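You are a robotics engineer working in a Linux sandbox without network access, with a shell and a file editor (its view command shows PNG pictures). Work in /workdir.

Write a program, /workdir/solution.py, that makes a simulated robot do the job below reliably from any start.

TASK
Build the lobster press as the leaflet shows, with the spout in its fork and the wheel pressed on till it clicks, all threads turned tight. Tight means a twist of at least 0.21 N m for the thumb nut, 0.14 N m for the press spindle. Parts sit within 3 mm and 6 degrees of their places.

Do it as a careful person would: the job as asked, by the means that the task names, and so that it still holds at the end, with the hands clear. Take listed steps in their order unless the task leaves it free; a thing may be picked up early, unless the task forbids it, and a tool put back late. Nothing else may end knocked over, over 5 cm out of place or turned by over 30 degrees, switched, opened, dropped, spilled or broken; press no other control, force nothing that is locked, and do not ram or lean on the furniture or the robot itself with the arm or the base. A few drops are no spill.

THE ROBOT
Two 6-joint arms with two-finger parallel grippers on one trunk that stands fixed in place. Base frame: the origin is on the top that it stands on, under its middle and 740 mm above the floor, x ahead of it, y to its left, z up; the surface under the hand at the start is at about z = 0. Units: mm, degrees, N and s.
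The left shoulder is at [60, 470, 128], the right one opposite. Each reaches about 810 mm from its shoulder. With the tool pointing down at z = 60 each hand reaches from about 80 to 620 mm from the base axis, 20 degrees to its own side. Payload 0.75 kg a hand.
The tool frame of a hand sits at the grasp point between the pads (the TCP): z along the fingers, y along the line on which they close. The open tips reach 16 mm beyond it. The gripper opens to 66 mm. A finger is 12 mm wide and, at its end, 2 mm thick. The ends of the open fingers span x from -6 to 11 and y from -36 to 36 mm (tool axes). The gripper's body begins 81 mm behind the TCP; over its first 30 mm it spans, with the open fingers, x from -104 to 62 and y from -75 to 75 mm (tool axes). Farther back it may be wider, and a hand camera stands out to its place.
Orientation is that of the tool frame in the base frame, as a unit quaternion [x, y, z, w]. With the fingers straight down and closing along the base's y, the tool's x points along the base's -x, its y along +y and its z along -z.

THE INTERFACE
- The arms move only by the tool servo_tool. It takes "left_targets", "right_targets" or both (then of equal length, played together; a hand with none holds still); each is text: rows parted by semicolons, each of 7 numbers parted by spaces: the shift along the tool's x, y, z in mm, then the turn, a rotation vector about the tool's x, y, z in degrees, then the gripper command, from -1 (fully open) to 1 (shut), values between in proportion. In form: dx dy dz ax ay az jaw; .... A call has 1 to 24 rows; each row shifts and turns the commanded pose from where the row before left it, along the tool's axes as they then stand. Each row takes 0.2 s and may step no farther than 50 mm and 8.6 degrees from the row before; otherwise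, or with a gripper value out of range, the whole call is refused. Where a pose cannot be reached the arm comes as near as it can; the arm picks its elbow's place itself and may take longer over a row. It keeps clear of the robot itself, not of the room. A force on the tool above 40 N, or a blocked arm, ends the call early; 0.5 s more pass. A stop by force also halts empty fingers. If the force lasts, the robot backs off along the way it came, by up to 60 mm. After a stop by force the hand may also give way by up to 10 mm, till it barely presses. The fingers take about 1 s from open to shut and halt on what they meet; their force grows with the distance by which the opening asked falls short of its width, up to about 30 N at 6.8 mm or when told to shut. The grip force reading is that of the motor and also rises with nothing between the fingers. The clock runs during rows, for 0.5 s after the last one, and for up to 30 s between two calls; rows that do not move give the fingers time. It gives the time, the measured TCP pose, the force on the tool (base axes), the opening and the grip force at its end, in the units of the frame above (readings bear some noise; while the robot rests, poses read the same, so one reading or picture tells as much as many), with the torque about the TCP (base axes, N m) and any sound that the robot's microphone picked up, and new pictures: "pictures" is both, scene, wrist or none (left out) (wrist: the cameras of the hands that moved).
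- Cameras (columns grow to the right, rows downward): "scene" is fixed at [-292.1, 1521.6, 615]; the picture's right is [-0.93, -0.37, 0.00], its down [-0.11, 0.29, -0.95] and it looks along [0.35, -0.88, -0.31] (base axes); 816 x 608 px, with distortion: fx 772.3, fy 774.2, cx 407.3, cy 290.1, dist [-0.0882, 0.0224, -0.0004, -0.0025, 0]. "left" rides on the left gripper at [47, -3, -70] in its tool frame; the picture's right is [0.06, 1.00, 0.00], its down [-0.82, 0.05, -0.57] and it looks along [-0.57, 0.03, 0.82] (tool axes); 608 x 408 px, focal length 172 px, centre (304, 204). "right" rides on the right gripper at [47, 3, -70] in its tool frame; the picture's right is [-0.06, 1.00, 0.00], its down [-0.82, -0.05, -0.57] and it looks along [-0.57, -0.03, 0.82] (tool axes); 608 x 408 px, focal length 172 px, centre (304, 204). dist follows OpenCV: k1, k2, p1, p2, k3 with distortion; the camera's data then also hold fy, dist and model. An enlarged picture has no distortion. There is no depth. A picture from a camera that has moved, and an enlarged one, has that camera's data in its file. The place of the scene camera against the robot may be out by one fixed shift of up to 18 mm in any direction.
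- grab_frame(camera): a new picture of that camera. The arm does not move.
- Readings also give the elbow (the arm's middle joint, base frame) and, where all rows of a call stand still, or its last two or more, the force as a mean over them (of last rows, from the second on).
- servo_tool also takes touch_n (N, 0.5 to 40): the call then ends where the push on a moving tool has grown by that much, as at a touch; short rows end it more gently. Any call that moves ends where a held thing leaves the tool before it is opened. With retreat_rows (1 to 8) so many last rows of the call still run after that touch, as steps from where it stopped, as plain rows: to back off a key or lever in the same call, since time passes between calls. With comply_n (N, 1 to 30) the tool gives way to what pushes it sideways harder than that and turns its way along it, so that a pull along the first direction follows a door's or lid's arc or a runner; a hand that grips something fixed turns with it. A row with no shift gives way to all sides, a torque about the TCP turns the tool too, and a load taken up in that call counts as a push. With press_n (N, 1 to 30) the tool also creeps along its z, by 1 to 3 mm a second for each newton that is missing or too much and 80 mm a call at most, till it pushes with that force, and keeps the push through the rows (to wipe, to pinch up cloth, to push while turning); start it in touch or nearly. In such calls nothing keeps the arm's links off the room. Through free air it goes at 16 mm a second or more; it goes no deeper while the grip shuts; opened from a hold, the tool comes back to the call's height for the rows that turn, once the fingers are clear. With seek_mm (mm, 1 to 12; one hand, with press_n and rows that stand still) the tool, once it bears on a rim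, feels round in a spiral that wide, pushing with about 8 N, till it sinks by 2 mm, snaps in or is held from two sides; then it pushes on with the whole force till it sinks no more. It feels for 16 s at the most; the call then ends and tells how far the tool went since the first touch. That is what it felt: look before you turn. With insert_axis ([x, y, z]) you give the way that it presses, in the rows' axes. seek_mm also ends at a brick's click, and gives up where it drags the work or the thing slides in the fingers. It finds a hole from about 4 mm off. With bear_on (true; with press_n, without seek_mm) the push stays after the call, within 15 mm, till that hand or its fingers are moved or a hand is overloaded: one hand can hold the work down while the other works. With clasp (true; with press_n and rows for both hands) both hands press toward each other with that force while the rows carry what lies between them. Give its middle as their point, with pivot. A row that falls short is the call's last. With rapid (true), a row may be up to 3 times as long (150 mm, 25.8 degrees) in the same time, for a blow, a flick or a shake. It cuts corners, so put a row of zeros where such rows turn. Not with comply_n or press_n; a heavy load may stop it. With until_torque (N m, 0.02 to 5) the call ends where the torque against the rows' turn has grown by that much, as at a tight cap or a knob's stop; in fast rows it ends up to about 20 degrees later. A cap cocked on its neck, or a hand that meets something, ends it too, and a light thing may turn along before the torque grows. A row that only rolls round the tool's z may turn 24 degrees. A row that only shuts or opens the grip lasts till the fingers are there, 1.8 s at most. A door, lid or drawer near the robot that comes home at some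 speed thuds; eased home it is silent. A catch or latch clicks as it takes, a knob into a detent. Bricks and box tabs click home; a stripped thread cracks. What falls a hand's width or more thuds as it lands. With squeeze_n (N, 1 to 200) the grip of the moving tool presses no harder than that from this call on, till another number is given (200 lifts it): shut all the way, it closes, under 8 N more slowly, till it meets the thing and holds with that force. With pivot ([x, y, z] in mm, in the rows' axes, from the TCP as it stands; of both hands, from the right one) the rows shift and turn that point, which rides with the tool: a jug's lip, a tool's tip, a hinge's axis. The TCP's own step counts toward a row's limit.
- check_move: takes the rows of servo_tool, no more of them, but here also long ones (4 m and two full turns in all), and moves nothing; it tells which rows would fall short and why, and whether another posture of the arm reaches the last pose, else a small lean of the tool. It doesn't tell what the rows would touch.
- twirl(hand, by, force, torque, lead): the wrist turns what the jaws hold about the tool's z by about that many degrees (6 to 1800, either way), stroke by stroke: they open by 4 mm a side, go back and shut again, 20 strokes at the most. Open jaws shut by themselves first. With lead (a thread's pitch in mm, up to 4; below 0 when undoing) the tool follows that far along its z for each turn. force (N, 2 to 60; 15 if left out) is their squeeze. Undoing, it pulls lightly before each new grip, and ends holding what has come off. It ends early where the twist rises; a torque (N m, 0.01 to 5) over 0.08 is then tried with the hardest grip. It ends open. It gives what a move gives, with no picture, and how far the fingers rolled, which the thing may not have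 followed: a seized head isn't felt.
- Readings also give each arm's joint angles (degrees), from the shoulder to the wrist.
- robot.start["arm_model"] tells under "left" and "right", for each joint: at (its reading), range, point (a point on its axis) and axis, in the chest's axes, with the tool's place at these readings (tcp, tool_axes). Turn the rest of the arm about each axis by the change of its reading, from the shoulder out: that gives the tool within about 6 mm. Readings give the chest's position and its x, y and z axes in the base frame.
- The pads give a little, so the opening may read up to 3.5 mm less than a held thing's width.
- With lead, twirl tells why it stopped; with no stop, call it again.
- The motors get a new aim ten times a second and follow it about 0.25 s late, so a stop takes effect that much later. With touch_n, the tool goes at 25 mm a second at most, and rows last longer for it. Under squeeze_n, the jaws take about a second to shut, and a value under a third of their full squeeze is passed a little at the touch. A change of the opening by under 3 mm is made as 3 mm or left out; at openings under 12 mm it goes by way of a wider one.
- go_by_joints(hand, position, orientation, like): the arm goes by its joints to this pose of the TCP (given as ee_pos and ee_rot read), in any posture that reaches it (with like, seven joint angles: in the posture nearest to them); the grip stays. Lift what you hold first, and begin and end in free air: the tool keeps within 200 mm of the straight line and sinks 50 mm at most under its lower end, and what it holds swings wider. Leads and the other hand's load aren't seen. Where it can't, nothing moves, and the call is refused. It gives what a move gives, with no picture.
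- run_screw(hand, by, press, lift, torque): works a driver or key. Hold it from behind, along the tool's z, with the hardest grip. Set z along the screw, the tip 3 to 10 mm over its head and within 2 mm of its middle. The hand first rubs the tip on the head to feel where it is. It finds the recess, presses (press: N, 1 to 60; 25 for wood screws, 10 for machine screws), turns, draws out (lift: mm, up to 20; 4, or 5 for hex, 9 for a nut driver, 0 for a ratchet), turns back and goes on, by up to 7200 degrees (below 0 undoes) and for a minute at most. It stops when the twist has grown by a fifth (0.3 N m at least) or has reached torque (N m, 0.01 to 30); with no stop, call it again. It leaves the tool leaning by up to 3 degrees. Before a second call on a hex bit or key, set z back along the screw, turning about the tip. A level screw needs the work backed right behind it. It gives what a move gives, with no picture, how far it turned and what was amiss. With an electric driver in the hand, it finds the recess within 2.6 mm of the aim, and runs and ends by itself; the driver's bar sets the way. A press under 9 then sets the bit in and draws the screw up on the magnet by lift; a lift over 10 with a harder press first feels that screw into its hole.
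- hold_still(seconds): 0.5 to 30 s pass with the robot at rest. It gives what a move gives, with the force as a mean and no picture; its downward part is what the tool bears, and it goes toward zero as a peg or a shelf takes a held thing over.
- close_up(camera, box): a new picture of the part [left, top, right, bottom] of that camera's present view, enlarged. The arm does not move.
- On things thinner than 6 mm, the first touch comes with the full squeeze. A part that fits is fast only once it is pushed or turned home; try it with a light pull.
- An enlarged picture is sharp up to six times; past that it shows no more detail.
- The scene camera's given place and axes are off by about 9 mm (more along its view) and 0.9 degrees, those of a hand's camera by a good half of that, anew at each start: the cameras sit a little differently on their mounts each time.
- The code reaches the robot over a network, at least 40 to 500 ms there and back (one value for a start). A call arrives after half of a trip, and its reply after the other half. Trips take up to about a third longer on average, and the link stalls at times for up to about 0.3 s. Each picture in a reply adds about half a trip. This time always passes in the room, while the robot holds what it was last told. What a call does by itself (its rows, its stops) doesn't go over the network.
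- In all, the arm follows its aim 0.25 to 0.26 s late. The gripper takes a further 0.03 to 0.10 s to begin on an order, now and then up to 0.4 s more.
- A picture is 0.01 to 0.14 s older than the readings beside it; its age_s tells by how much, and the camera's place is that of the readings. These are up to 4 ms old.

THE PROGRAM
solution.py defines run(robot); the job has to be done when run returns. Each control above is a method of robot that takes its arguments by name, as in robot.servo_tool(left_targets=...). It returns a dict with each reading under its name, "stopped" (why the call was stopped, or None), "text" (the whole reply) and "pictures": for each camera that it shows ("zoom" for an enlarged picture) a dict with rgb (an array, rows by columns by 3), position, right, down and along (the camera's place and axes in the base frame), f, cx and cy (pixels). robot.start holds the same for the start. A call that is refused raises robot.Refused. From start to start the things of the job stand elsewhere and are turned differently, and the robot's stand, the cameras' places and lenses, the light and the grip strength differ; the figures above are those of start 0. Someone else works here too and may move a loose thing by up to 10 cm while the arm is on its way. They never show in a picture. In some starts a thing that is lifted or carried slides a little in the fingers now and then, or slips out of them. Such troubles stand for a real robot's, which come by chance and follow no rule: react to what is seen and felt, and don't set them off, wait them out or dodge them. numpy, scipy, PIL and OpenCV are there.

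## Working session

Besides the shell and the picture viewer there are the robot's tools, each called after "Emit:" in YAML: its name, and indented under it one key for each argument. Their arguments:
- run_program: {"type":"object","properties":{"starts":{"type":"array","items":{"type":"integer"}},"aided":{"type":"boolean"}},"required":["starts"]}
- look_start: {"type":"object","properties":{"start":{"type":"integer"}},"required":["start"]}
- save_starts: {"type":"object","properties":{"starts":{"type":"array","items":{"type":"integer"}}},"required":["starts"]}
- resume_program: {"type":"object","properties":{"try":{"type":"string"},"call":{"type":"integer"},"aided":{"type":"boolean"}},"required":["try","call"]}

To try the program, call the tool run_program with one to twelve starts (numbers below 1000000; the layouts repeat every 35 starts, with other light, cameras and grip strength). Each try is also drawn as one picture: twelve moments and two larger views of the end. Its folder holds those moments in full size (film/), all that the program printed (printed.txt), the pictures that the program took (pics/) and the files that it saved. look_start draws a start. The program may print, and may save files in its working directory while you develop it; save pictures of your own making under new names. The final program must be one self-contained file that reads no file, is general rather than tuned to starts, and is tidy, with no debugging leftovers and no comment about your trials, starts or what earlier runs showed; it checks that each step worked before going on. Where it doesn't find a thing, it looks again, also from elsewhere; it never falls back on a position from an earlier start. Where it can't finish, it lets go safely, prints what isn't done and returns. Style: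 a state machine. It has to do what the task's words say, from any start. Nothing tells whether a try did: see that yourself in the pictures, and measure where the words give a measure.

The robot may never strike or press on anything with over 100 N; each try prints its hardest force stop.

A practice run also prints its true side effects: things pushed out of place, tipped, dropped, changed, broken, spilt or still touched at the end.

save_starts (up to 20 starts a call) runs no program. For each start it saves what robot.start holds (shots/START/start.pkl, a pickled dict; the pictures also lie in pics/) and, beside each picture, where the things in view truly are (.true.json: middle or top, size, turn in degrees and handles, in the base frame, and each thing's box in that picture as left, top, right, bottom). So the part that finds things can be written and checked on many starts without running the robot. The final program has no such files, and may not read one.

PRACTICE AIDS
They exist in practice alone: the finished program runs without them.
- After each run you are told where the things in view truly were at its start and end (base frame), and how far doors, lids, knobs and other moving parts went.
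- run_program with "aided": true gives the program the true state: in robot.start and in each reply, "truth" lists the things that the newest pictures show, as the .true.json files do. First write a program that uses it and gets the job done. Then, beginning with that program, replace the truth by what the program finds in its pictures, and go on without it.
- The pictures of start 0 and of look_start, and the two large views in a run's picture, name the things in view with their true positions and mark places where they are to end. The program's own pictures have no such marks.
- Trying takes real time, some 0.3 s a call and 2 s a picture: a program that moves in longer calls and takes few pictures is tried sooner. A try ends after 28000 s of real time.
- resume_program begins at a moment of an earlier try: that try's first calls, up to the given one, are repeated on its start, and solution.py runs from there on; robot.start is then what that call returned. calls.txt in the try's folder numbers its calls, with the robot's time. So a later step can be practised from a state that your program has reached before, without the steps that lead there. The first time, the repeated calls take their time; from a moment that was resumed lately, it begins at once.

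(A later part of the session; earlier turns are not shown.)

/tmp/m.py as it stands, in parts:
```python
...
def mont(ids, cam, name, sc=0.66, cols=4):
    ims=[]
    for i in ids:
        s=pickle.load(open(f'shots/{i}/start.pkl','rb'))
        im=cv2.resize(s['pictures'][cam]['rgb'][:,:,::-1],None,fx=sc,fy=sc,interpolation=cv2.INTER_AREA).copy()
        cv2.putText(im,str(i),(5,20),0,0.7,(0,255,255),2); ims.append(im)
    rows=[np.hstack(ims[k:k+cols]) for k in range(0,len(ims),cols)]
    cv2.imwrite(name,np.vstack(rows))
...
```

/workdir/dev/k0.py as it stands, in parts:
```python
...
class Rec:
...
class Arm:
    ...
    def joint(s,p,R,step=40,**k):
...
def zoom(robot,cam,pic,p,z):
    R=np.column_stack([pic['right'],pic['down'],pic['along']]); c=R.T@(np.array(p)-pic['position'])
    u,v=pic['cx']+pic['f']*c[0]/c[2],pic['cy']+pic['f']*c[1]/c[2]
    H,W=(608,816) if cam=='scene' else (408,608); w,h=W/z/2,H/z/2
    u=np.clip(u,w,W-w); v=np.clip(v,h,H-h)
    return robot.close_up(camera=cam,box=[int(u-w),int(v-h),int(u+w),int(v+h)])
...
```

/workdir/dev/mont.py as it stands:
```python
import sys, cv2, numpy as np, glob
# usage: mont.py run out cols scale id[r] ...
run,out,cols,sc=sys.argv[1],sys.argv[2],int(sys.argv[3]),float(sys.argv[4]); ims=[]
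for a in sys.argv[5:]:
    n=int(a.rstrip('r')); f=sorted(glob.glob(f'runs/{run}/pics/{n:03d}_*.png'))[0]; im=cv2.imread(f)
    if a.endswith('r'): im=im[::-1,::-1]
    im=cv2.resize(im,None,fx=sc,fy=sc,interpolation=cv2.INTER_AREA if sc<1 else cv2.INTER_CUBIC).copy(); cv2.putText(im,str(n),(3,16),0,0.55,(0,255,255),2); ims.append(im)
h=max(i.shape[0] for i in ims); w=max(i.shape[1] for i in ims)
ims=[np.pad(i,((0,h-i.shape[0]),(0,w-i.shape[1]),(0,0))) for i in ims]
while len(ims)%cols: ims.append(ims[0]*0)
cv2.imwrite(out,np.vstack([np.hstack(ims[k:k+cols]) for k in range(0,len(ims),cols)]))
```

View /workdir/v/a.png

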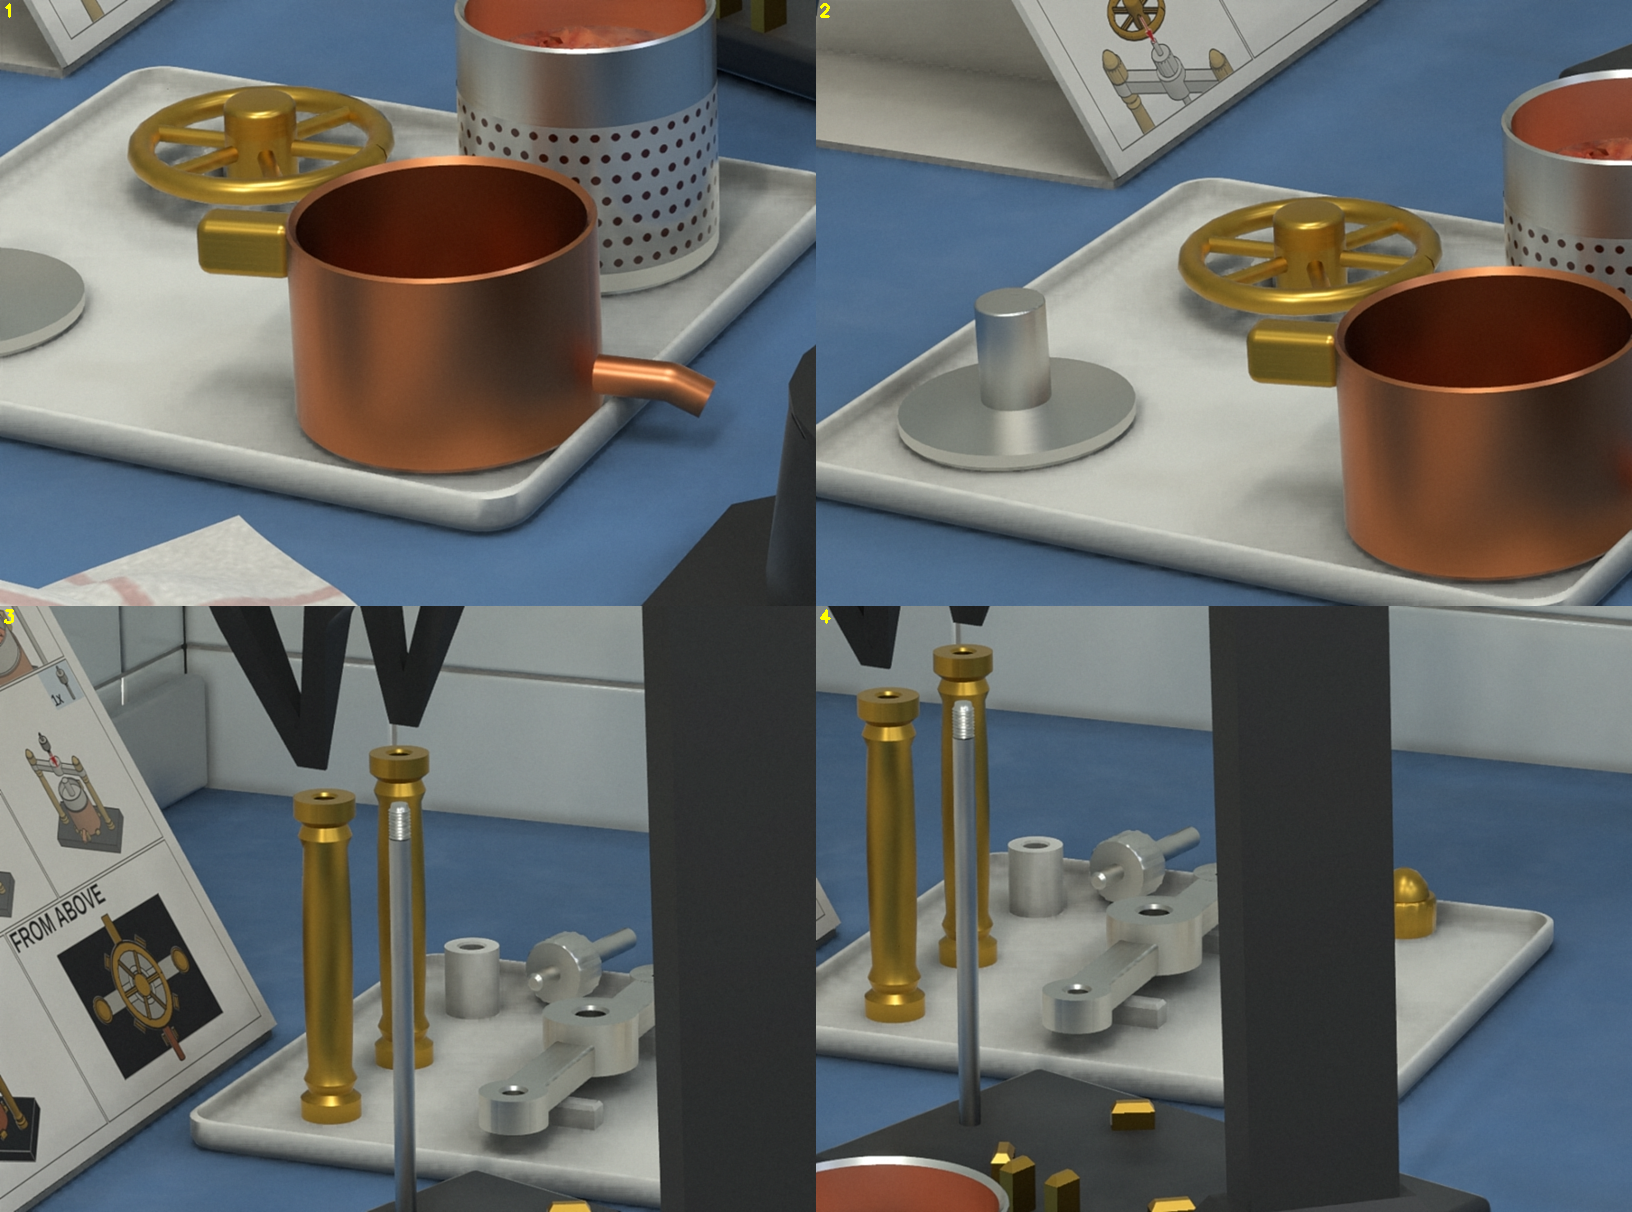

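```bash
cd /workdir; cat > dev/a_geom.py <<'E'
import numpy as np
import cv2
from scipy.spatial import ConvexHull
from scipy.spatial.transform import Rotation

cv2.setNumThreads(1)
UP = np.array([0.0, 0.0, 1.0])


# ------------------------------------------------------------------ poses

def turn(v):
    """Rotation matrix of a rotation vector (radians)."""
    return cv2.Rodrigues(np.asarray(v, float))[0]


def turn_of(R):
    """Rotation vector (radians) of a rotation matrix."""
    return Rotation.from_matrix(R).as_rotvec()


def about(axis, degrees):
    return turn(unit(axis) * np.radians(degrees))


def unit(v):
    v = np.asarray(v, float)
    return v / np.maximum(np.linalg.norm(v, axis=-1, keepdims=True), 1e-12)


def pose(p=(0, 0, 0), R=None):
    T = np.eye(4)
    T[:3, 3] = p
    if R is not None:
        T[:3, :3] = R
    return T


def upright(p, yaw=0.0):
    return pose(p, about(UP, yaw))


def inverse(T):
    return pose(-T[:3, :3].T @ T[:3, 3], T[:3, :3].T)


def apply(T, points):
    return np.asarray(points, float) @ T[:3, :3].T + T[:3, 3]


def nudged(T, d):
    """T shifted by d[:3] and turned about its own origin by d[3:], both in the outer axes."""
    return pose(T[:3, 3] + d[:3], turn(d[3:]) @ T[:3, :3])


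def gap(A, B):
    """The nudge that takes pose A to pose B."""
    return np.r_[B[:3, 3] - A[:3, 3], turn_of(B[:3, :3] @ A[:3, :3].T)]


def heading(v):
    return float(np.degrees(np.arctan2(v[1], v[0])))


def level(degrees):
    return np.array([np.cos(np.radians(degrees)), np.sin(np.radians(degrees)), 0.0])


def wrap(degrees):
    return (degrees + 180.0) % 360.0 - 180.0


def angle(a, b):
    return float(np.degrees(np.arccos(np.clip(unit(a) @ unit(b), -1, 1))))


def swing(a, b):
    """The least rotation that takes direction a to direction b."""
    return about(np.cross(unit(a), unit(b)) + 1e-12, angle(a, b))


def facing(yaw, lean=0.0):
    """Tool axes with the fingers down, leaning toward yaw, and the camera looking that way."""
    z = level(yaw) * np.sin(np.radians(lean)) - UP * np.cos(np.radians(lean))
    y = np.cross(UP, level(yaw))
    return np.column_stack([np.cross(y, z), y, z])


# ------------------------------------------------------------------ shapes

class Lathe:
    """A turned body. Its profile runs anticlockwise in (radius, height); a third entry marks a sharp ring."""

    def __init__(self, profile, frame=None, step=4.0, outline=True):
        self.frame = np.eye(4) if frame is None else frame
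        self.back = inverse(self.frame)
        rz = np.array([p[:2] for p in profile], float)
        self.a, self.d = rz[:-1], np.diff(rz, axis=0)
        out = unit(self.d[:, ::-1] * [1, -1])
        self.radius, self.span = rz[:, 0].max(), (rz[:, 1].min(), rz[:, 1].max())
        rings = []
        for i, p in enumerate(profile):
            if len(p) > 2:
                count = int(np.clip(2 * np.pi * p[0] / step + 0.37, 14, 60))
                normal = unit(out[max(i - 1, 0)] + out[min(i, len(out) - 1)])
                rings += [(p[0], p[1], *normal, 2 * np.pi * k / count, i) for k in range(count)]
        r, z, nr, nz, phi, self.ring_id = np.array(rings).reshape(-1, 6).T
        c, s = np.cos(phi), np.sin(phi)
        self.ring = (np.c_[r * c, r * s, z], np.c_[-s, c, 0 * c], np.c_[nr * c, nr * s, nz])
        limbs = []
        for i, (a, d, n) in enumerate(zip(self.a, self.d, out)):
            length = np.linalg.norm(d)
            if outline and n[0] > 0.25 and length > 1.4:
                count = int(np.clip(length / step * 1.5 + 0.63, 1, 30))
                limbs += [(*(a + d * (k + 0.5) / count), *n, side, i + 0.5)
                          for k in range(count) for side in (-1, 1)]
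        self.limbs = np.array(limbs).reshape(-1, 6).T

    def edges(self, eye):
        """Edge points as seen from the eye: place, normal of the plane of sight, outward normal, label."""
        e = apply(self.back, eye)
        r, z, nr, nz, side, label = self.limbs
        cosine = (nr * r + nz * (z - e[2])) / (nr * max(np.hypot(e[0], e[1]), 1e-6))
        phi = np.arctan2(e[1], e[0]) + side * np.arccos(np.clip(cosine, -1, 1))
        c, s = np.cos(phi), np.sin(phi)
        normal = np.c_[nr * c, nr * s, nz]
        points, tangents, outward = self.ring
        sight = np.vstack([unit(np.cross(points - e, tangents)), normal])
        outward = np.vstack([outward, normal * np.where(np.abs(cosine) < 1, 1, -1)[:, None]])
        R = self.frame[:3, :3]
        return (apply(self.frame, np.vstack([points, np.c_[r * c, r * s, z]])), sight @ R.T, outward @ R.T,
                np.r_[self.ring_id, label])

    def hides(self, points, eye):
        """Which points this body hides from the eye."""
        p, e = apply(self.back, points), apply(self.back, eye)
        v = e - p
        tall = np.abs(self.d[:, 1]) > 1e-9
        hidden = np.zeros(len(p), bool)
        with np.errstate(all="ignore"):
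            a, d = self.a[~tall], self.d[~tall]
            t = (a[:, 1] - p[:, 2:]) / v[:, 2:]
            s = (np.hypot(p[:, :1] + t * v[:, :1], p[:, 1:2] + t * v[:, 1:2]) - a[:, 0]) / d[:, 0]
            hidden |= ((t > 0) & (t < 1) & (s >= 0) & (s <= 1)).any(1)
            a, d = self.a[tall], self.d[tall]
            slope = d[:, 0] / d[:, 1]
            r0, r1 = a[:, 0] + slope * (p[:, 2:] - a[:, 1]), slope * v[:, 2:]
            A = (v[:, :2] ** 2).sum(1)[:, None] - r1 * r1
            B = (v[:, :2] * p[:, :2]).sum(1)[:, None] - r0 * r1
            root = np.sqrt(B * B - A * ((p[:, :2] ** 2).sum(1)[:, None] - r0 * r0))
            for t in ((-B - root) / A, (-B + root) / A):
                s = (p[:, 2:] + t * v[:, 2:] - a[:, 1]) / d[:, 1]
                hidden |= ((t > 0) & (t < 1) & (s >= 0) & (s <= 1)).any(1)
        return hidden

    def corners(self):
        return apply(self.frame, [(x, y, z) for x in (-self.radius, self.radius)
                                  for y in (-self.radius, self.radius) for z in self.span])


class Block:
    """A convex body given by its corners. `keep` picks the edge points that show well."""

    def __init__(self, corners, frame=None, step=4.0, keep=None, margin=1.0):
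        frame = np.eye(4) if frame is None else frame
        local = np.array(corners, float)
        self.points = apply(frame, local)
        hull = ConvexHull(local)
        planes = hull.equations
        found = {}
        for i, (face, neighbours) in enumerate(zip(hull.simplices, hull.neighbors)):
            for k, j in enumerate(neighbours):
                if j > i and planes[i, :3] @ planes[j, :3] < 0.97:
                    found[tuple(sorted(np.delete(face, k)))] = unit(planes[i, :3] + planes[j, :3])
        rows = []
        for label, ((i, j), normal) in enumerate(sorted(found.items())):
            length, along = np.linalg.norm(local[j] - local[i]), unit(local[j] - local[i])
            count = int(np.clip((length - 2 * margin) / step + 0.63, 0, 40))
            for k in range(count):
                p = local[i] + along * (margin + (length - 2 * margin) * (k + 0.5) / count)
                if keep is None or keep(p, along):
                    rows.append(np.r_[p, along, normal, label])
        rows = np.array(rows).reshape(-1, 10)
        R = frame[:3, :3]
        self.creases = apply(frame, rows[:, :3]), rows[:, 3:6] @ R.T, rows[:, 6:9] @ R.T, rows[:, 9]
        planes = np.unique(planes.round(6), axis=0)
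        self.normals = planes[:, :3] @ R.T
        self.offsets = planes[:, 3] - self.normals @ frame[:3, 3]

    def edges(self, eye):
        points, tangents, outward, label = self.creases
        return points, unit(np.cross(points - eye, tangents)), outward, label

    def hides(self, points, eye):
        start = points @ self.normals.T + self.offsets
        rate = (eye @ self.normals.T + self.offsets) - start
        rate = np.where(np.abs(rate) < 1e-9, 1e-9, rate)
        t = -start / rate
        return np.where(rate < 0, t, 0).max(1).clip(0) < np.where(rate > 0, t, 1).min(1).clip(None, 1)

    def corners(self):
        return self.points


def box(x, y, z):
    return [(a, b, c) for a in x for b in y for c in z]


class Model:
    """A thing made of several bodies, in its own frame."""

    def __init__(self, *shapes):
        self.shapes = shapes
        self.corners = np.vstack([s.corners() for s in shapes])

    def all_edges(self, eye):
        parts = [s.edges(eye) for s in self.shapes]
        labels = np.concatenate([p[3] + 100 * i for i, p in enumerate(parts)])
        return (*(np.vstack([p[k] for p in parts]) for k in range(3)), labels)

    def hides(self, points, eye):
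        hidden = np.zeros(len(points), bool)
        for s in self.shapes:
            hidden[~hidden] = s.hides(points[~hidden], eye)
        return hidden


# ------------------------------------------------------------------ pictures

class View:
    """A picture with the pose of its camera (x right, y down, z along the view)."""

    def __init__(self, picture, camera):
        self.rgb = np.asarray(picture["rgb"])
        self.f, self.centre = float(picture["f"]), np.array([picture["cx"], picture["cy"]], float) - 0.5
        self.size = np.array(self.rgb.shape[1::-1])
        self.camera = camera
        self.screens = []
        self.tone = cv2.GaussianBlur(np.log(self.rgb.astype(np.float32) + 25.0), (0, 0), 0.8)

    @property
    def eye(self):
        return self.camera[:3, 3]

    def local(self, points):
        return (np.asarray(points, float) - self.eye) @ self.camera[:3, :3]

    def pixels(self, points):
        c = self.local(points)
        return self.centre + self.f * c[..., :2] / np.maximum(c[..., 2:], 1e-3)

    def inside(self, pixels, margin=0):
        return ((pixels > margin) & (pixels < self.size - 1 - margin)).all(-1)

    def rays(self, pixels):
        d = (np.asarray(pixels, float) - self.centre) / self.f
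        return np.concatenate([d, np.ones_like(d[..., :1])], -1) @ self.camera[:3, :3].T

    def on_level(self, pixels, z):
        d = self.rays(pixels)
        return self.eye + d * ((z - self.eye[2]) / np.minimum(d[..., 2], -1e-3))[..., None]

    def outline(self, model, T, others=()):
        """The model's visible edge points: index, place, pixel and normal in the picture."""
        eye = apply(inverse(T), self.eye)
        points, sight, outward, _ = model.all_edges(eye)
        world = apply(T, points)
        pixels = self.pixels(world)
        index = np.flatnonzero(self.inside(pixels, 3) & (self.local(world)[:, 2] > 10))
        lifted = points[index] + 0.25 * outward[index]
        shown = ~model.hides(lifted, eye)
        index, lifted = index[shown], apply(T, lifted[shown])
        for other, where in (*others, *self.screens):
            if other is not model or where is not T:
                back = inverse(where)
                shown = ~other.hides(apply(back, lifted), apply(back, self.eye))
                index, lifted = index[shown], lifted[shown]
        sight = sight[index] * np.where((sight[index] * outward[index]).sum(1) < 0, -1, 1)[:, None]
        normals = unit((sight @ T[:3, :3].T @ self.camera[:3, :3])[:, :2])
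        return index, world[index], pixels[index], normals

    def sample(self, image, pixels):
        p = np.ascontiguousarray(pixels, np.float32)
        return cv2.remap(image, p, None, cv2.INTER_LINEAR, borderMode=cv2.BORDER_REPLICATE)

    def contrast(self, pixels, normals, reach):
        """Edge strength along each normal, from -reach to reach pixels."""
        steps = np.arange(-reach - 1, reach + 2)
        line = pixels[:, None] + steps[None, :, None] * normals[:, None]
        side = 1.5 * normals[:, None, ::-1] * [1, -1]
        rows = [self.sample(self.tone, line + k * side) for k in (-1, 0, 1)]
        mean = sum(rows) / 3
        across = np.linalg.norm(mean[:, 2:] - mean[:, :-2], axis=-1)
        along = np.linalg.norm(rows[2] - rows[0], axis=-1)[:, 1:-1]
        return np.maximum(across - 0.5 * along, 0)


def nearest_edges(strength, spread):
    """For each row of edge strengths: the offset of the likeliest edge, and a weight for it."""
    reach = strength.shape[1] // 2
    before, middle, after = strength[:, :-2], strength[:, 1:-1], strength[:, 2:]
    offsets = np.arange(1 - reach, reach)
    merit = np.where((middle >= before) & (middle > after), middle / (middle + 0.08), 0)
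    merit = merit * np.sqrt(middle / (middle.max(1, keepdims=True) + 1e-6))
    best = (merit * np.exp(-0.5 * (offsets / spread) ** 2)).argmax(1)
    rows = np.arange(len(best))
    a, b, c = before[rows, best], middle[rows, best], after[rows, best]
    fine = np.clip(0.5 * (a - c) / np.minimum(a - 2 * b + c, -1e-6), -0.5, 0.5)
    return offsets[best] + fine, np.where(b > 0.025, merit[rows, best], 0)
E
cat > dev/models0.py <<'E'
from a_geom import *
S=1
D=dict(
 base=dict(h=16.,hx=110.,hy=66.,bev=1.0,lug_r=50.,lug_a=45.,lug_l=8.,lug_t=3.,lug_h=9.,lug_g=12.,lug_w=1.0,lug_e=0.01,fx=11.,fy=58.,ft=3.,fl=6.,fh=20.,fg=24.,fw=0.8,rx=85.,rr=4.,top=184.,thr=170.,tipr=2.5,tiph=2.5),
 pot=dict(R=46.,r=43.,h=62.,floor=3.,hx=6.,hy=72.,hz0=42.,hz1=59.,sr=6.,sz=16.,sl=68.),
 basket=dict(R=41.5,r=38.5,h=84.,band=58.,foot=6.),
 plunger=dict(R=37.,t=4.,t2=6.,r=11.,h=42.),
 column=dict(R=12.5,f=8.,neck=8.5,nz=12.,bead=10.5,bz=16.,r0=9.,z0=20.,r1=10.2,h=135.,bore=4.5,ch=6.),
 yoke=dict(L=85.,R=19.,H=22.,r=14.,h=14.,w=9.,bh=14.,b0=0.,bore=5.,ch=6.5,Bore=6.,Ch=7.5,z0=0.),
 nut=dict(R=13.7,h=14.,r=11.,H=28.,c=15.),
 spindle=dict(r=5.,p=36.,tr=6.,c0=48.,c1=68.,R=15.,sr=4.,H=80.,cb=1.),
 wheel=dict(R=42.,t=4.5,z=17.,hr=11.,H=30.,hb=1.5,sr=2.5,sz=17.),
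 tray=dict(hx=125.,hy=135.,h=12.,t=4.),
)
class N:
    def __init__(s,d): s.__dict__.update(d)
ALONG_Y=about([1,0,0],-90); ALONG_X=about([0,1,0],90)
def gable(l,t,h,g,w,e=0): return box((-t,t),(-l,l),(0,h))+box((-w,w),(-l+e,l-e),(g,))
def base(d):
    sh=[Block(box((-d.hx,d.hx),(-d.hy,d.hy),(0,d.h)),step=8,margin=6,keep=lambda p,a:abs(a[2])<.5)]
    for a in (d.lug_a,180-d.lug_a,180+d.lug_a,-d.lug_a): sh.append(Block(gable(d.lug_l,d.lug_t,d.lug_h,d.lug_g,d.lug_w,d.lug_e),upright(level(a)*d.lug_r+UP*d.h,a),step=3))
    for s in (-1,1): sh.append(Block(gable(d.fl,d.ft,d.fh,d.fg,d.fw),upright((s*d.fx,-d.fy,d.h)),step=3))
    for s in (-1,1): sh.append(Lathe([(d.rr,d.h,S),(d.rr,d.thr,S),(d.rr,d.top-d.tiph),(d.tipr,d.top,S),(0,d.top)],pose((s*d.rx,0,0))))
    return Model(*sh)
def pot(d):
    return Model(Lathe([(0,0),(d.R,0,S),(d.R,d.h,S),(d.r,d.h,S),(d.r,d.floor),(0,d.floor)]),
      Block(box((-d.hx,d.hx),(d.R,d.hy),(d.hz0,d.hz1)),margin=2,step=3),
      Lathe([(d.sr,d.R),(d.sr,d.sl),(0,d.sl)],pose((0,0,d.sz),about([1,0,0],90))))
def basket(d): return Model(Lathe([(0,0),(d.R,0,S),(d.R,d.h,S),(d.r,d.h,S),(d.r,50),(0,50)]))
def plunger(d): return Model(Lathe([(0,0),(d.R,0,S),(d.R,d.t,S),(d.r,d.t2,S),(d.r,d.h,S),(0,d.h)]))
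def column(d):
    half=[(d.bore,d.ch-d.bore,S),(d.ch,0,S),(d.R,0,S),(d.R,d.f,S),(d.neck,d.nz),(d.bead,d.bz),(d.r0,d.z0),((d.r0+3*d.r1)/4,(d.z0+d.h/2)/2)]
    return Model(Lathe(half+[(d.r1,d.h/2)]+[(p[0],d.h-p[1],*p[2:]) for p in half[::-1]]+[half[0][:2]]))
def yoke(d):
    def boss(R,h,b,c,x,z0): return Lathe([(b,z0+c-b),(c,z0,S),(R,z0,S),(R,z0+h,S),(c,z0+h,S),(b,z0+h-c+b,S),(b,z0+c-b)],pose((x,0,0)),step=3)
    return Model(boss(d.R,d.H,d.Bore,d.Ch,0,0),*[boss(d.r,d.h,d.bore,d.ch,s*d.L,d.z0) for s in (-1,1)],
       *[Block(box((s*15,s*(d.L-9)),(-d.w,d.w),(d.b0,d.bh)),margin=3,keep=lambda p,a:abs(a[0])>.5) for s in (-1,1)])
def nut(d):
    return Model(Lathe([(0,0),(d.R,0,S),(d.R,d.h,S),(d.r,d.h,S)]+[(d.r*np.cos(a),d.c+(d.H-d.c)*np.sin(a)) for a in np.radians(np.arange(10,91,10))],step=2.5))
def spindle(d):
    return Model(Lathe([(0,0),(d.r-1,0,S),(d.r,1),(d.r,d.p),(d.tr-.5,d.p+1),(d.tr-.5,d.c0),(d.R-d.cb,d.c0,S),(d.R,d.c0+d.cb),(d.R,d.c1-d.cb),(d.R-d.cb,d.c1,S),(d.sr,d.c1),(d.sr,d.H-1),(d.sr-1,d.H,S),(0,d.H)],step=2.5))
def wheel(d):
    return Model(Lathe([(0,0),(d.hr,0,S),(d.hr,d.H-d.hb),(d.hr-d.hb,d.H,S),(0,d.H)],step=3),
       Torus(d.R,d.t,d.z),*[Lathe([(d.sr,d.hr),(d.sr,d.R-d.t)],pose((0,0,d.sz),about(UP,a)@ALONG_X)) for a in range(0,360,60)])
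class Torus(Lathe):
    def __init__(self,R,t,z):
        super().__init__([(R+t*np.cos(a),z+t*np.sin(a)) for a in np.linspace(0,2*np.pi,13)],outline=False)
        self.t=t; phi=np.repeat(np.arange(48)*np.pi/24,2); self.side=np.tile([1,-1],48)[:,None]
        self.core=np.c_[R*np.cos(phi),R*np.sin(phi),0*phi+z]; self.tan=np.c_[-np.sin(phi),np.cos(phi),0*phi]
    def edges(self,eye):
        n=unit(np.cross(self.core-eye,self.tan))*self.side
        return self.core+self.t*n,n,n,self.side[:,0]*0.5+0.5
def tray(d):
    return Model(Block(box((-d.hx,d.hx),(-d.hy,d.hy),(0,d.h)),step=10,margin=14,keep=lambda p,a:abs(a[2])<.5))
BUILD=dict(base=base,pot=pot,basket=basket,plunger=plunger,column=column,yoke=yoke,nut=nut,spindle=spindle,wheel=wheel,tray=tray)
def build(n,d=None): return BUILD[n](N(d or D[n]))
E
cat > dev/util.py <<'E'
import json, glob, pickle, sys, os
sys.path.insert(0,'/workdir/dev')
from a_geom import *
np.set_printoptions(precision=2, suppress=True, linewidth=200)
def load(run,n,kind='*'):
    f=sorted(glob.glob(f'/workdir/runs/{run}/pics/{n:03d}_{kind}.png'))[0]; p=json.load(open(f[:-3]+'json')); p['rgb']=cv2.imread(f)[:,:,::-1]
    R=Rotation.from_matrix(np.column_stack([p['right'],p['down'],p['along']])).as_matrix()
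    v=View(p,pose(p['position'],R)); v.n=n; return v
def draw(v,items,sc=1.0,img=None,col=(0,255,0),r=0.8):
    im=cv2.resize(v.rgb[:,:,::-1],None,fx=sc,fy=sc,interpolation=cv2.INTER_CUBIC).copy() if img is None else img
    for m,T in items:
        _,_,px,nr=v.outline(m,T,items)
        for p,n in zip(px,nr):
            t=np.array([-n[1],n[0]])*1.2; a=((p+.5)*sc-.5+t)*16; b=((p+.5)*sc-.5-t)*16
            cv2.line(im,tuple(int(x) for x in a),tuple(int(x) for x in b),col,1,cv2.LINE_AA,4)
    return im
def grid(ims,cols,out):
    h=max(i.shape[0] for i in ims); w=max(i.shape[1] for i in ims)
    ims=[np.pad(i,((0,h-i.shape[0]),(0,w-i.shape[1]),(0,0))) for i in ims]
    while len(ims)%cols: ims.append(ims[0]*0)
    cv2.imwrite(out,np.vstack([np.hstack(ims[k:k+cols]) for k in range(0,len(ims),cols)]))
def label(im,t): cv2.putText(im,str(t),(3,16),0,0.55,(0,255,255),2); return im
def truth(start): return json.load(open(f'/workdir/shots/{start%35}/pics/000_scene.true.json'))['things']
E
cat > /tmp/a.py <<'E'
import sys; sys.path.insert(0,'/workdir/dev')
from util import *; from models0 import *
P=dict(base=upright((272,55,0),161),pot=upright((273,391,4),-80),basket=upright((279,267,4)),plunger=upright((440,385,4)),column=upright((453,-125,4)),yoke=upright((368,-200,14),-90),wheel=upright((402,261,4),-174),nut=upright((277,-197,4)))
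items=[(build(k),T) for k,T in P.items()]+[(build('tray'),upright((363,-200,0),-90)),(build('tray'),upright((351,327,0),-91))]
grid([label(draw(load('006_start0',n),items[:-2]),n) for n in (12,15,19,22,30,60)],3,'v/a.png')
E
python3 /tmp/a.py
```

```text
(no output)
```

View /workdir/v/a.png

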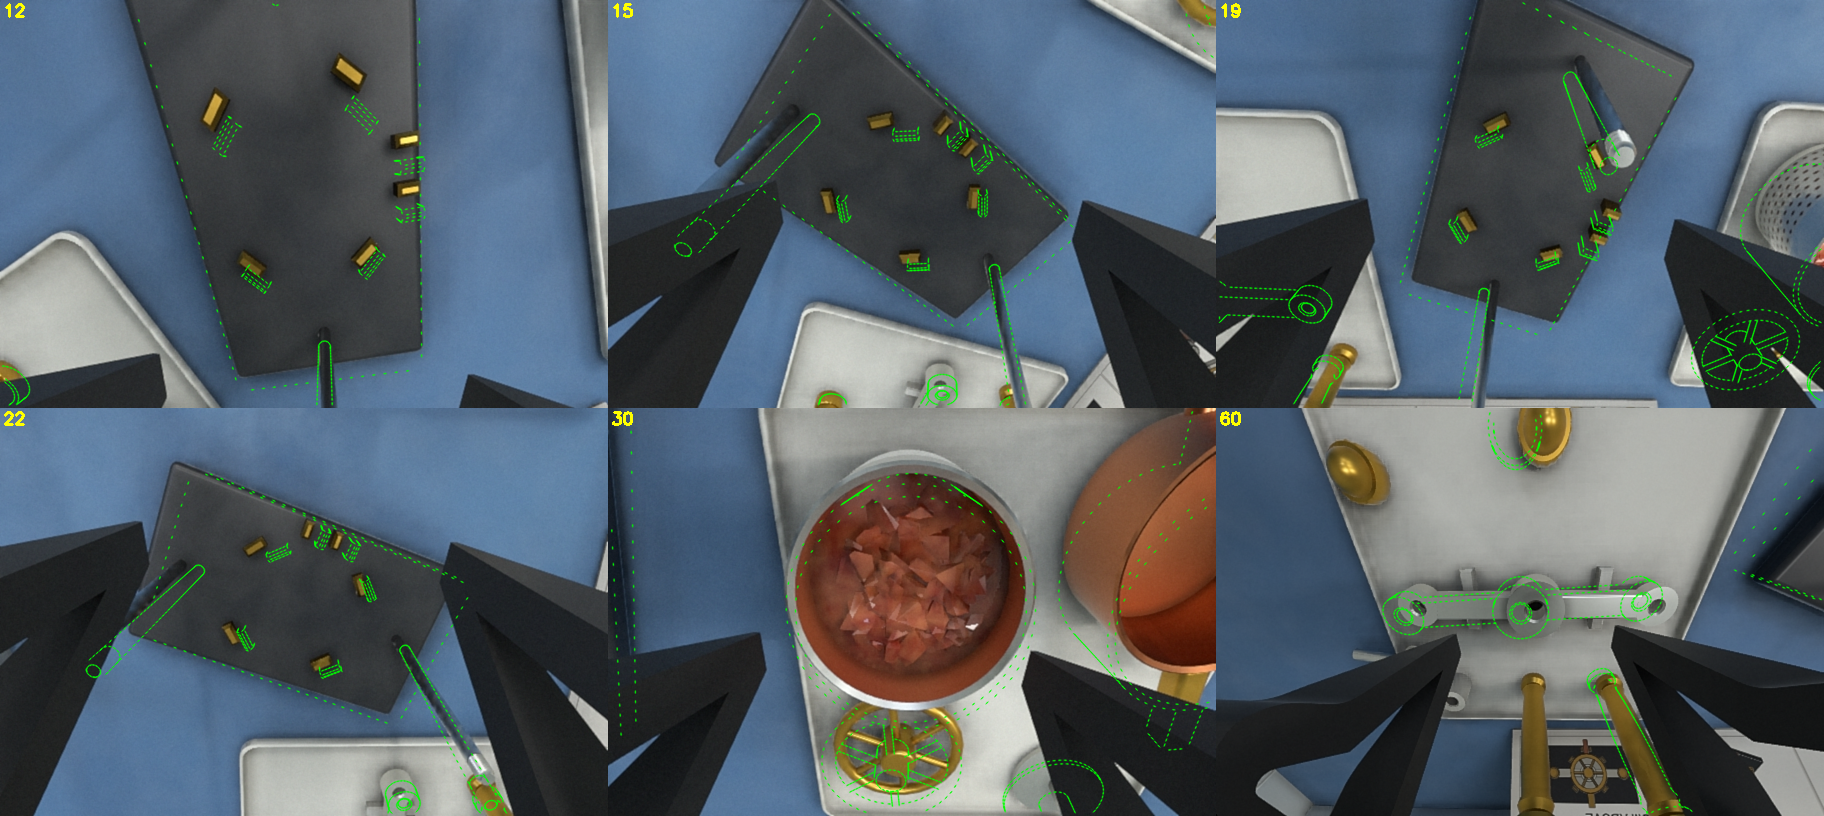

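```bash
cd /workdir; cat > dev/e2.py <<'E'
def run(robot):
    robot=Rec(robot); L=Arm(robot,'left'); R=Arm(robot,'right')
    for a in (L,R): a.line([*a.cmd[:2,3],270])
    R.joint([300,-330,260],facing(20,0))
    def shots(a,poses):
        for p,y,t in poses:
            a.joint(p,facing(y,t)); a.line(p); robot.tag='cal'; robot.grab_frame(camera=a.n)
    shots(L,[([300,200,250],-40,0),([300,200,250],-110,0),([300,200,250],30,0),([320,100,240],-50,0),([340,60,240],-60,15),([330,90,260],-50,40),([250,120,240],-130,10),([250,120,240],-20,10),([350,250,240],-170,0),([380,330,150],-60,0),([260,330,150],10,0),([330,300,150],-30,30)])
    L.joint([330,330,130],facing(0,-10))
    for j in (-1,-0.2,0.4,1):
        L.line(L.cmd[:3,3],jaw=j); robot.tag='finger'; robot.close_up(camera='left',box=[154,130,454,330])
    L.line(L.cmd[:3,3]+[0,0,130],jaw=-1); L.joint([300,330,260],facing(-20,0))
    shots(R,[([300,-200,250],40,0),([300,-200,250],110,0),([300,-200,250],-30,0),([300,-80,240],50,0),([330,30,250],60,25),([330,70,290],60,50),([380,100,280],60,62),([250,-100,240],20,10),([350,-250,240],170,0),([300,-300,130],40,0),([260,-160,130],0,0),([340,-250,130],35,40)])
    R.joint([320,-120,260],facing(90,55)); L.joint([320,110,260],facing(0,0)); robot.tag='body'; robot.grab_frame(camera='right')
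    L.joint([320,110,260],facing(-90,0)); robot.grab_frame(camera='right')
    L.joint([320,110,260],facing(90,0)); robot.grab_frame(camera='right')
E
cat dev/k0.py dev/e2.py > solution.py
```

```text
(no output)
```

Emit:
run_program:
  starts: [0,3,6,9,11,16]

```text
start 0: the program ran to its end; ended at 127 s after 93 calls; force stops 0; side effects: none; picture: runs/007_start0/film.png
truly, at the start (base frame, mm): press base middle [272.0, 55.0, 92.0], turned 161.0 degrees; juice pot middle [267.0, 390.0, 36.0], turned -80.0 degrees; shell basket middle [279.0, 267.0, 46.0], turned -91.0 degrees; plunger middle [440.0, 385.0, 25.0], turned -91.0 degrees; column middle [453.0, -125.0, 72.0], turned -90.0 degrees; column middle [453.0, -200.0, 72.0], turned -90.0 degrees; yoke middle [368.0, -200.0, 25.0], turned -90.0 degrees; thumb nut middle [293.0, -305.0, 18.0], turned -49.0 degrees; thumb nut middle [277.0, -197.0, 18.0], turned 88.0 degrees; press spindle middle [418.0, -318.0, 19.0], turned -100.0 degrees; hand wheel middle [402.0, 261.0, 19.0], turned -174.0 degrees; peg drainer middle [363.0, -200.0, 17.0], turned -90.0 degrees; pot tray middle [351.0, 327.0, 8.0], turned -91.0 degrees; lobster press leaflet middle [615.0, -12.0, 133.0], turned -89.0 degrees
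truly, at the end (base frame, mm): press base middle [272.0, 55.0, 92.0], turned 161.0 degrees; juice pot middle [267.0, 390.0, 36.0], turned -80.0 degrees; shell basket middle [279.0, 267.0, 46.0], turned -91.0 degrees; plunger middle [440.0, 385.0, 25.0], turned -91.0 degrees; column middle [453.0, -125.0, 72.0], turned -90.0 degrees; column middle [453.0, -200.0, 72.0], turned -90.0 degrees; yoke middle [368.0, -200.0, 25.0], turned -90.0 degrees; thumb nut middle [293.0, -305.0, 18.0], turned -49.0 degrees; thumb nut middle [277.0, -197.0, 18.0], turned 88.0 degrees; press spindle middle [418.0, -318.0, 19.0], turned -100.0 degrees; hand wheel middle [402.0, 261.0, 19.0], turned -174.0 degrees; peg drainer middle [363.0, -200.0, 17.0], turned -90.0 degrees; pot tray middle [351.0, 327.0, 8.0], turned -91.0 degrees; lobster press leaflet middle [615.0, -12.0, 133.0], turned -89.0 degrees

start 3: the program ran to its end; ended at 111 s after 93 calls; force stops 0; side effects: none; picture: runs/007_start3/film.png
truly, at the start (base frame, mm): press base middle [346.0, 79.0, 92.0], turned -99.0 degrees; juice pot middle [325.0, 395.0, 35.0], turned -90.0 degrees; shell basket middle [309.0, 277.0, 46.0], turned 36.0 degrees; plunger middle [451.0, 400.0, 25.0], turned -90.0 degrees; column middle [448.0, -135.0, 72.0], turned -92.0 degrees; column middle [446.0, -210.0, 72.0], turned -92.0 degrees; yoke middle [361.0, -208.0, 25.0], turned -92.0 degrees; thumb nut middle [239.0, -138.0, 18.0], turned -148.0 degrees; thumb nut middle [302.0, -295.0, 18.0], turned 144.0 degrees; press spindle middle [292.0, -111.0, 19.0], turned -18.0 degrees; hand wheel middle [431.0, 282.0, 19.0], turned -90.0 degrees; peg drainer middle [356.0, -208.0, 17.0], turned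 -92.0 degrees; pot tray middle [363.0, 340.0, 8.0], turned -90.0 degrees; lobster press leaflet middle [631.0, 101.0, 133.0], turned -90.0 degrees
truly, at the end (base frame, mm): press base middle [346.0, 79.0, 92.0], turned -99.0 degrees; juice pot middle [325.0, 395.0, 35.0], turned -90.0 degrees; shell basket middle [309.0, 277.0, 46.0], turned 36.0 degrees; plunger middle [451.0, 400.0, 25.0], turned -90.0 degrees; column middle [448.0, -135.0, 72.0], turned -92.0 degrees; column middle [446.0, -210.0, 72.0], turned -92.0 degrees; yoke middle [361.0, -208.0, 25.0], turned -92.0 degrees; thumb nut middle [239.0, -138.0, 18.0], turned -148.0 degrees; thumb nut middle [302.0, -295.0, 18.0], turned 144.0 degrees; press spindle middle [292.0, -111.0, 19.0], turned -18.0 degrees; hand wheel middle [431.0, 282.0, 19.0], turned -90.0 degrees; peg drainer middle [356.0, -208.0, 17.0], turned -92.0 degrees; pot tray middle [363.0, 340.0, 8.0], turned -90.0 degrees; lobster press leaflet middle [631.0, 101.0, 133.0], turned -90.0 degrees

start 6: the program ran to its end; ended at 113 s after 93 calls; force stops 0; side effects: none; picture: runs/007_start6/film.png
truly, at the start (base frame, mm): press base middle [285.0, 77.0, 92.0], turned -93.0 degrees; juice pot middle [325.0, 395.0, 35.0], turned -90.0 degrees; shell basket middle [293.0, 278.0, 46.0], turned -90.0 degrees; plunger middle [451.0, 400.0, 25.0], turned -90.0 degrees; column middle [453.0, -125.0, 72.0], turned -90.0 degrees; column middle [453.0, -200.0, 72.0], turned -90.0 degrees; yoke middle [279.0, -90.0, 24.0], turned 11.0 degrees; thumb nut middle [286.0, -188.0, 18.0], turned -13.0 degrees; thumb nut middle [331.0, -284.0, 18.0], turned -72.0 degrees; press spindle middle [479.0, -332.0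, 17.0], turned -118.0 degrees; hand wheel middle [431.0, 282.0, 19.0], turned -90.0 degrees; peg drainer middle [363.0, -200.0, 17.0], turned -90.0 degrees; pot tray middle [363.0, 340.0, 8.0], turned -90.0 degrees; lobster press leaflet middle [620.0, 0.0, 133.0], turned -92.0 degrees
truly, at the end (base frame, mm): press base middle [285.0, 77.0, 92.0], turned -93.0 degrees; juice pot middle [325.0, 395.0, 35.0], turned -90.0 degrees; shell basket middle [293.0, 278.0, 46.0], turned -90.0 degrees; plunger middle [451.0, 400.0, 25.0], turned -90.0 degrees; column middle [453.0, -125.0, 72.0], turned -90.0 degrees; column middle [453.0, -200.0, 72.0], turned -90.0 degrees; yoke middle [279.0, -90.0, 24.0], turned 11.0 degrees; thumb nut middle [286.0, -188.0, 18.0], turned -13.0 degrees; thumb nut middle [331.0, -284.0, 18.0], turned -72.0 degrees; press spindle middle [479.0, -332.0, 17.0], turned -118.0 degrees; hand wheel middle [431.0, 282.0, 19.0], turned -90.0 degrees; peg drainer middle [363.0, -200.0, 17.0], turned -90.0 degrees; pot tray middle [363.0, 340.0, 8.0], turned -90.0 degrees; lobster press leaflet middle [620.0, 0.0, 133.0], turned -92.0 degrees

start 9: the program ran to its end; ended at 150 s after 93 calls; force stops 0; side effects: none; picture: runs/007_start9/film.png
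truly, at the start (base frame, mm): press base middle [356.0, 52.0, 92.0], turned 171.0 degrees; juice pot middle [302.0, 369.0, 35.0], turned -90.0 degrees; shell basket middle [271.0, 252.0, 46.0], turned -90.0 degrees; plunger middle [433.0, 398.0, 25.0], turned 94.0 degrees; column middle [454.0, -116.0, 72.0], turned -87.0 degrees; column middle [457.0, -191.0, 72.0], turned -87.0 degrees; yoke middle [373.0, -196.0, 25.0], turned -87.0 degrees; thumb nut middle [253.0, -182.0, 18.0], turned 60.0 degrees; thumb nut middle [305.0, -198.0, 18.0], turned 96.0 degrees; press spindle middle [477.0, -255.0, 19.0], turned -172.0 degrees; hand wheel middle [427.0, 235.0, 19.0], turned 148.0 degrees; peg drainer middle [368.0, -196.0, 17.0], turned -87.0 degrees; pot tray middle [341.0, 315.0, 8.0], turned -90.0 degrees; lobster press leaflet middle [627.0, 72.0, 133.0], turned -89.0 degrees
truly, at the end (base frame, mm): press base middle [356.0, 52.0, 92.0], turned 171.0 degrees; juice pot middle [302.0, 369.0, 35.0], turned -90.0 degrees; shell basket middle [271.0, 252.0, 46.0], turned -90.0 degrees; plunger middle [433.0, 398.0, 25.0], turned 94.0 degrees; column middle [454.0, -116.0, 72.0], turned -87.0 degrees; column middle [457.0, -191.0, 72.0], turned -87.0 degrees; yoke middle [373.0, -196.0, 25.0], turned -87.0 degrees; thumb nut middle [253.0, -182.0, 18.0], turned 60.0 degrees; thumb nut middle [305.0, -198.0, 18.0], turned 96.0 degrees; hand wheel middle [427.0, 235.0, 19.0], turned 148.0 degrees; peg drainer middle [368.0, -196.0, 17.0], turned -87.0 degrees; pot tray middle [341.0, 315.0, 8.0], turned -90.0 degrees; lobster press leaflet middle [627.0, 72.0, 133.0], turned -89.0 degrees

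start 11: the program ran to its end; ended at 126 s after 93 calls; force stops 0; side effects: none; picture: runs/007_start11/film.png
truly, at the start (base frame, mm): press base middle [333.0, 65.0, 92.0], turned -137.0 degrees; juice pot middle [325.0, 395.0, 35.0], turned -90.0 degrees; shell basket middle [281.0, 263.0, 46.0], turned -37.0 degrees; plunger middle [451.0, 400.0, 25.0], turned -90.0 degrees; column middle [450.0, -125.0, 72.0], turned -89.0 degrees; column middle [452.0, -200.0, 72.0], turned -89.0 degrees; yoke middle [367.0, -202.0, 25.0], turned -89.0 degrees; thumb nut middle [313.0, -131.0, 18.0], turned -61.0 degrees; thumb nut middle [301.0, -284.0, 18.0], turned -135.0 degrees; press spindle middle [461.0, -248.0, 19.0], turned 174.0 degrees; hand wheel middle [451.0, 281.0, 19.0], turned -172.0 degrees; peg drainer middle [362.0, -202.0, 17.0], turned -89.0 degrees; pot tray middle [363.0, 340.0, 8.0], turned -90.0 degrees; lobster press leaflet middle [622.0, 65.0, 133.0], turned -89.0 degrees
truly, at the end (base frame, mm): press base middle [333.0, 65.0, 92.0], turned -137.0 degrees; juice pot middle [325.0, 395.0, 35.0], turned -90.0 degrees; shell basket middle [281.0, 263.0, 46.0], turned -37.0 degrees; plunger middle [451.0, 400.0, 25.0], turned -90.0 degrees; column middle [450.0, -125.0, 72.0], turned -89.0 degrees; column middle [452.0, -200.0, 72.0], turned -89.0 degrees; yoke middle [367.0, -202.0, 25.0], turned -89.0 degrees; thumb nut middle [313.0, -131.0, 18.0], turned -61.0 degrees; thumb nut middle [301.0, -284.0, 18.0], turned -135.0 degrees; press spindle middle [461.0, -248.0, 19.0], turned 174.0 degrees; hand wheel middle [451.0, 281.0, 19.0], turned -172.0 degrees; peg drainer middle [362.0, -202.0, 17.0], turned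 -89.0 degrees; lobster press leaflet middle [622.0, 65.0, 133.0], turned -89.0 degrees; pot tray middle [363.0, 340.0, 8.0], turned -90.0 degrees

start 16: the program ran to its end; ended at 108 s after 93 calls; force stops 0; side effects: none; picture: runs/007_start16/film.png
truly, at the start (base frame, mm): press base middle [367.0, 55.0, 92.0], turned -162.0 degrees; juice pot middle [323.0, 390.0, 35.0], turned -88.0 degrees; shell basket middle [295.0, 272.0, 46.0], turned -88.0 degrees; plunger middle [449.0, 399.0, 25.0], turned -88.0 degrees; column middle [464.0, -124.0, 72.0], turned -91.0 degrees; column middle [463.0, -199.0, 72.0], turned -91.0 degrees; yoke middle [378.0, -198.0, 25.0], turned -91.0 degrees; thumb nut middle [272.0, -178.0, 18.0], turned 82.0 degrees; thumb nut middle [297.0, -290.0, 18.0], turned 131.0 degrees; press spindle middle [261.0, -235.0, 19.0], turned -85.0 degrees; hand wheel middle [444.0, 244.0, 20.0], turned -111.0 degrees; peg drainer middle [373.0, -198.0, 17.0], turned -91.0 degrees; pot tray middle [363.0, 336.0, 8.0], turned -88.0 degrees; lobster press leaflet middle [631.0, 65.0, 133.0], turned -91.0 degrees
truly, at the end (base frame, mm): press base middle [367.0, 55.0, 92.0], turned -162.0 degrees; juice pot middle [323.0, 390.0, 35.0], turned -88.0 degrees; shell basket middle [295.0, 272.0, 46.0], turned -88.0 degrees; plunger middle [449.0, 399.0, 25.0], turned -88.0 degrees; column middle [464.0, -124.0, 72.0], turned -91.0 degrees; column middle [463.0, -199.0, 72.0], turned -91.0 degrees; yoke middle [378.0, -198.0, 25.0], turned -91.0 degrees; thumb nut middle [272.0, -178.0, 18.0], turned 82.0 degrees; thumb nut middle [297.0, -290.0, 18.0], turned 131.0 degrees; press spindle middle [261.0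, -235.0, 19.0], turned -85.0 degrees; hand wheel middle [444.0, 244.0, 20.0], turned -111.0 degrees; peg drainer middle [373.0, -198.0, 17.0], turned -91.0 degrees; pot tray middle [363.0, 336.0, 8.0], turned -88.0 degrees; lobster press leaflet middle [631.0, 65.0, 133.0], turned -91.0 degrees
```

```bash
cd /workdir; ls runs/007_start0/pics | grep png | tr '\n' ' '; python3 -c "
import pickle,glob
for f in sorted(glob.glob('runs/007*/log.pkl')):
    l=pickle.load(open(f,'rb')); print(f,round(l[0][2]['real']%10000),round(l[-1][2]['real']%10000))"
```

```text
000_left.png 000_right.png 000_scene.png 007_left.png 010_left.png 015_left.png 018_left.png 022_left.png 025_left.png 029_left.png 033_left.png 037_left.png 040_left.png 044_left.png 048_left.png 051_zoom.png 054_zoom.png 056_zoom.png 058_zoom.png 064_right.png 068_right.png 072_right.png 076_right.png 079_right.png 083_right.png 086_right.png 090_right.png 094_right.png 098_right.png 101_right.png 105_right.png 109_right.png 111_right.png 114_right.png runs/007_start0/log.pkl 5960 6177
runs/007_start11/log.pkl 5991 6200
runs/007_start16/log.pkl 5958 6149
runs/007_start3/log.pkl 5957 6159
runs/007_start6/log.pkl 5995 6195
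runs/007_start9/log.pkl 5958 6207
```

```bash
cd /workdir
python3 dev/mont.py 007_start0 v/a.png 3 0.9 51 54 58 109r 111r 114r
```

```text
(no output)
```

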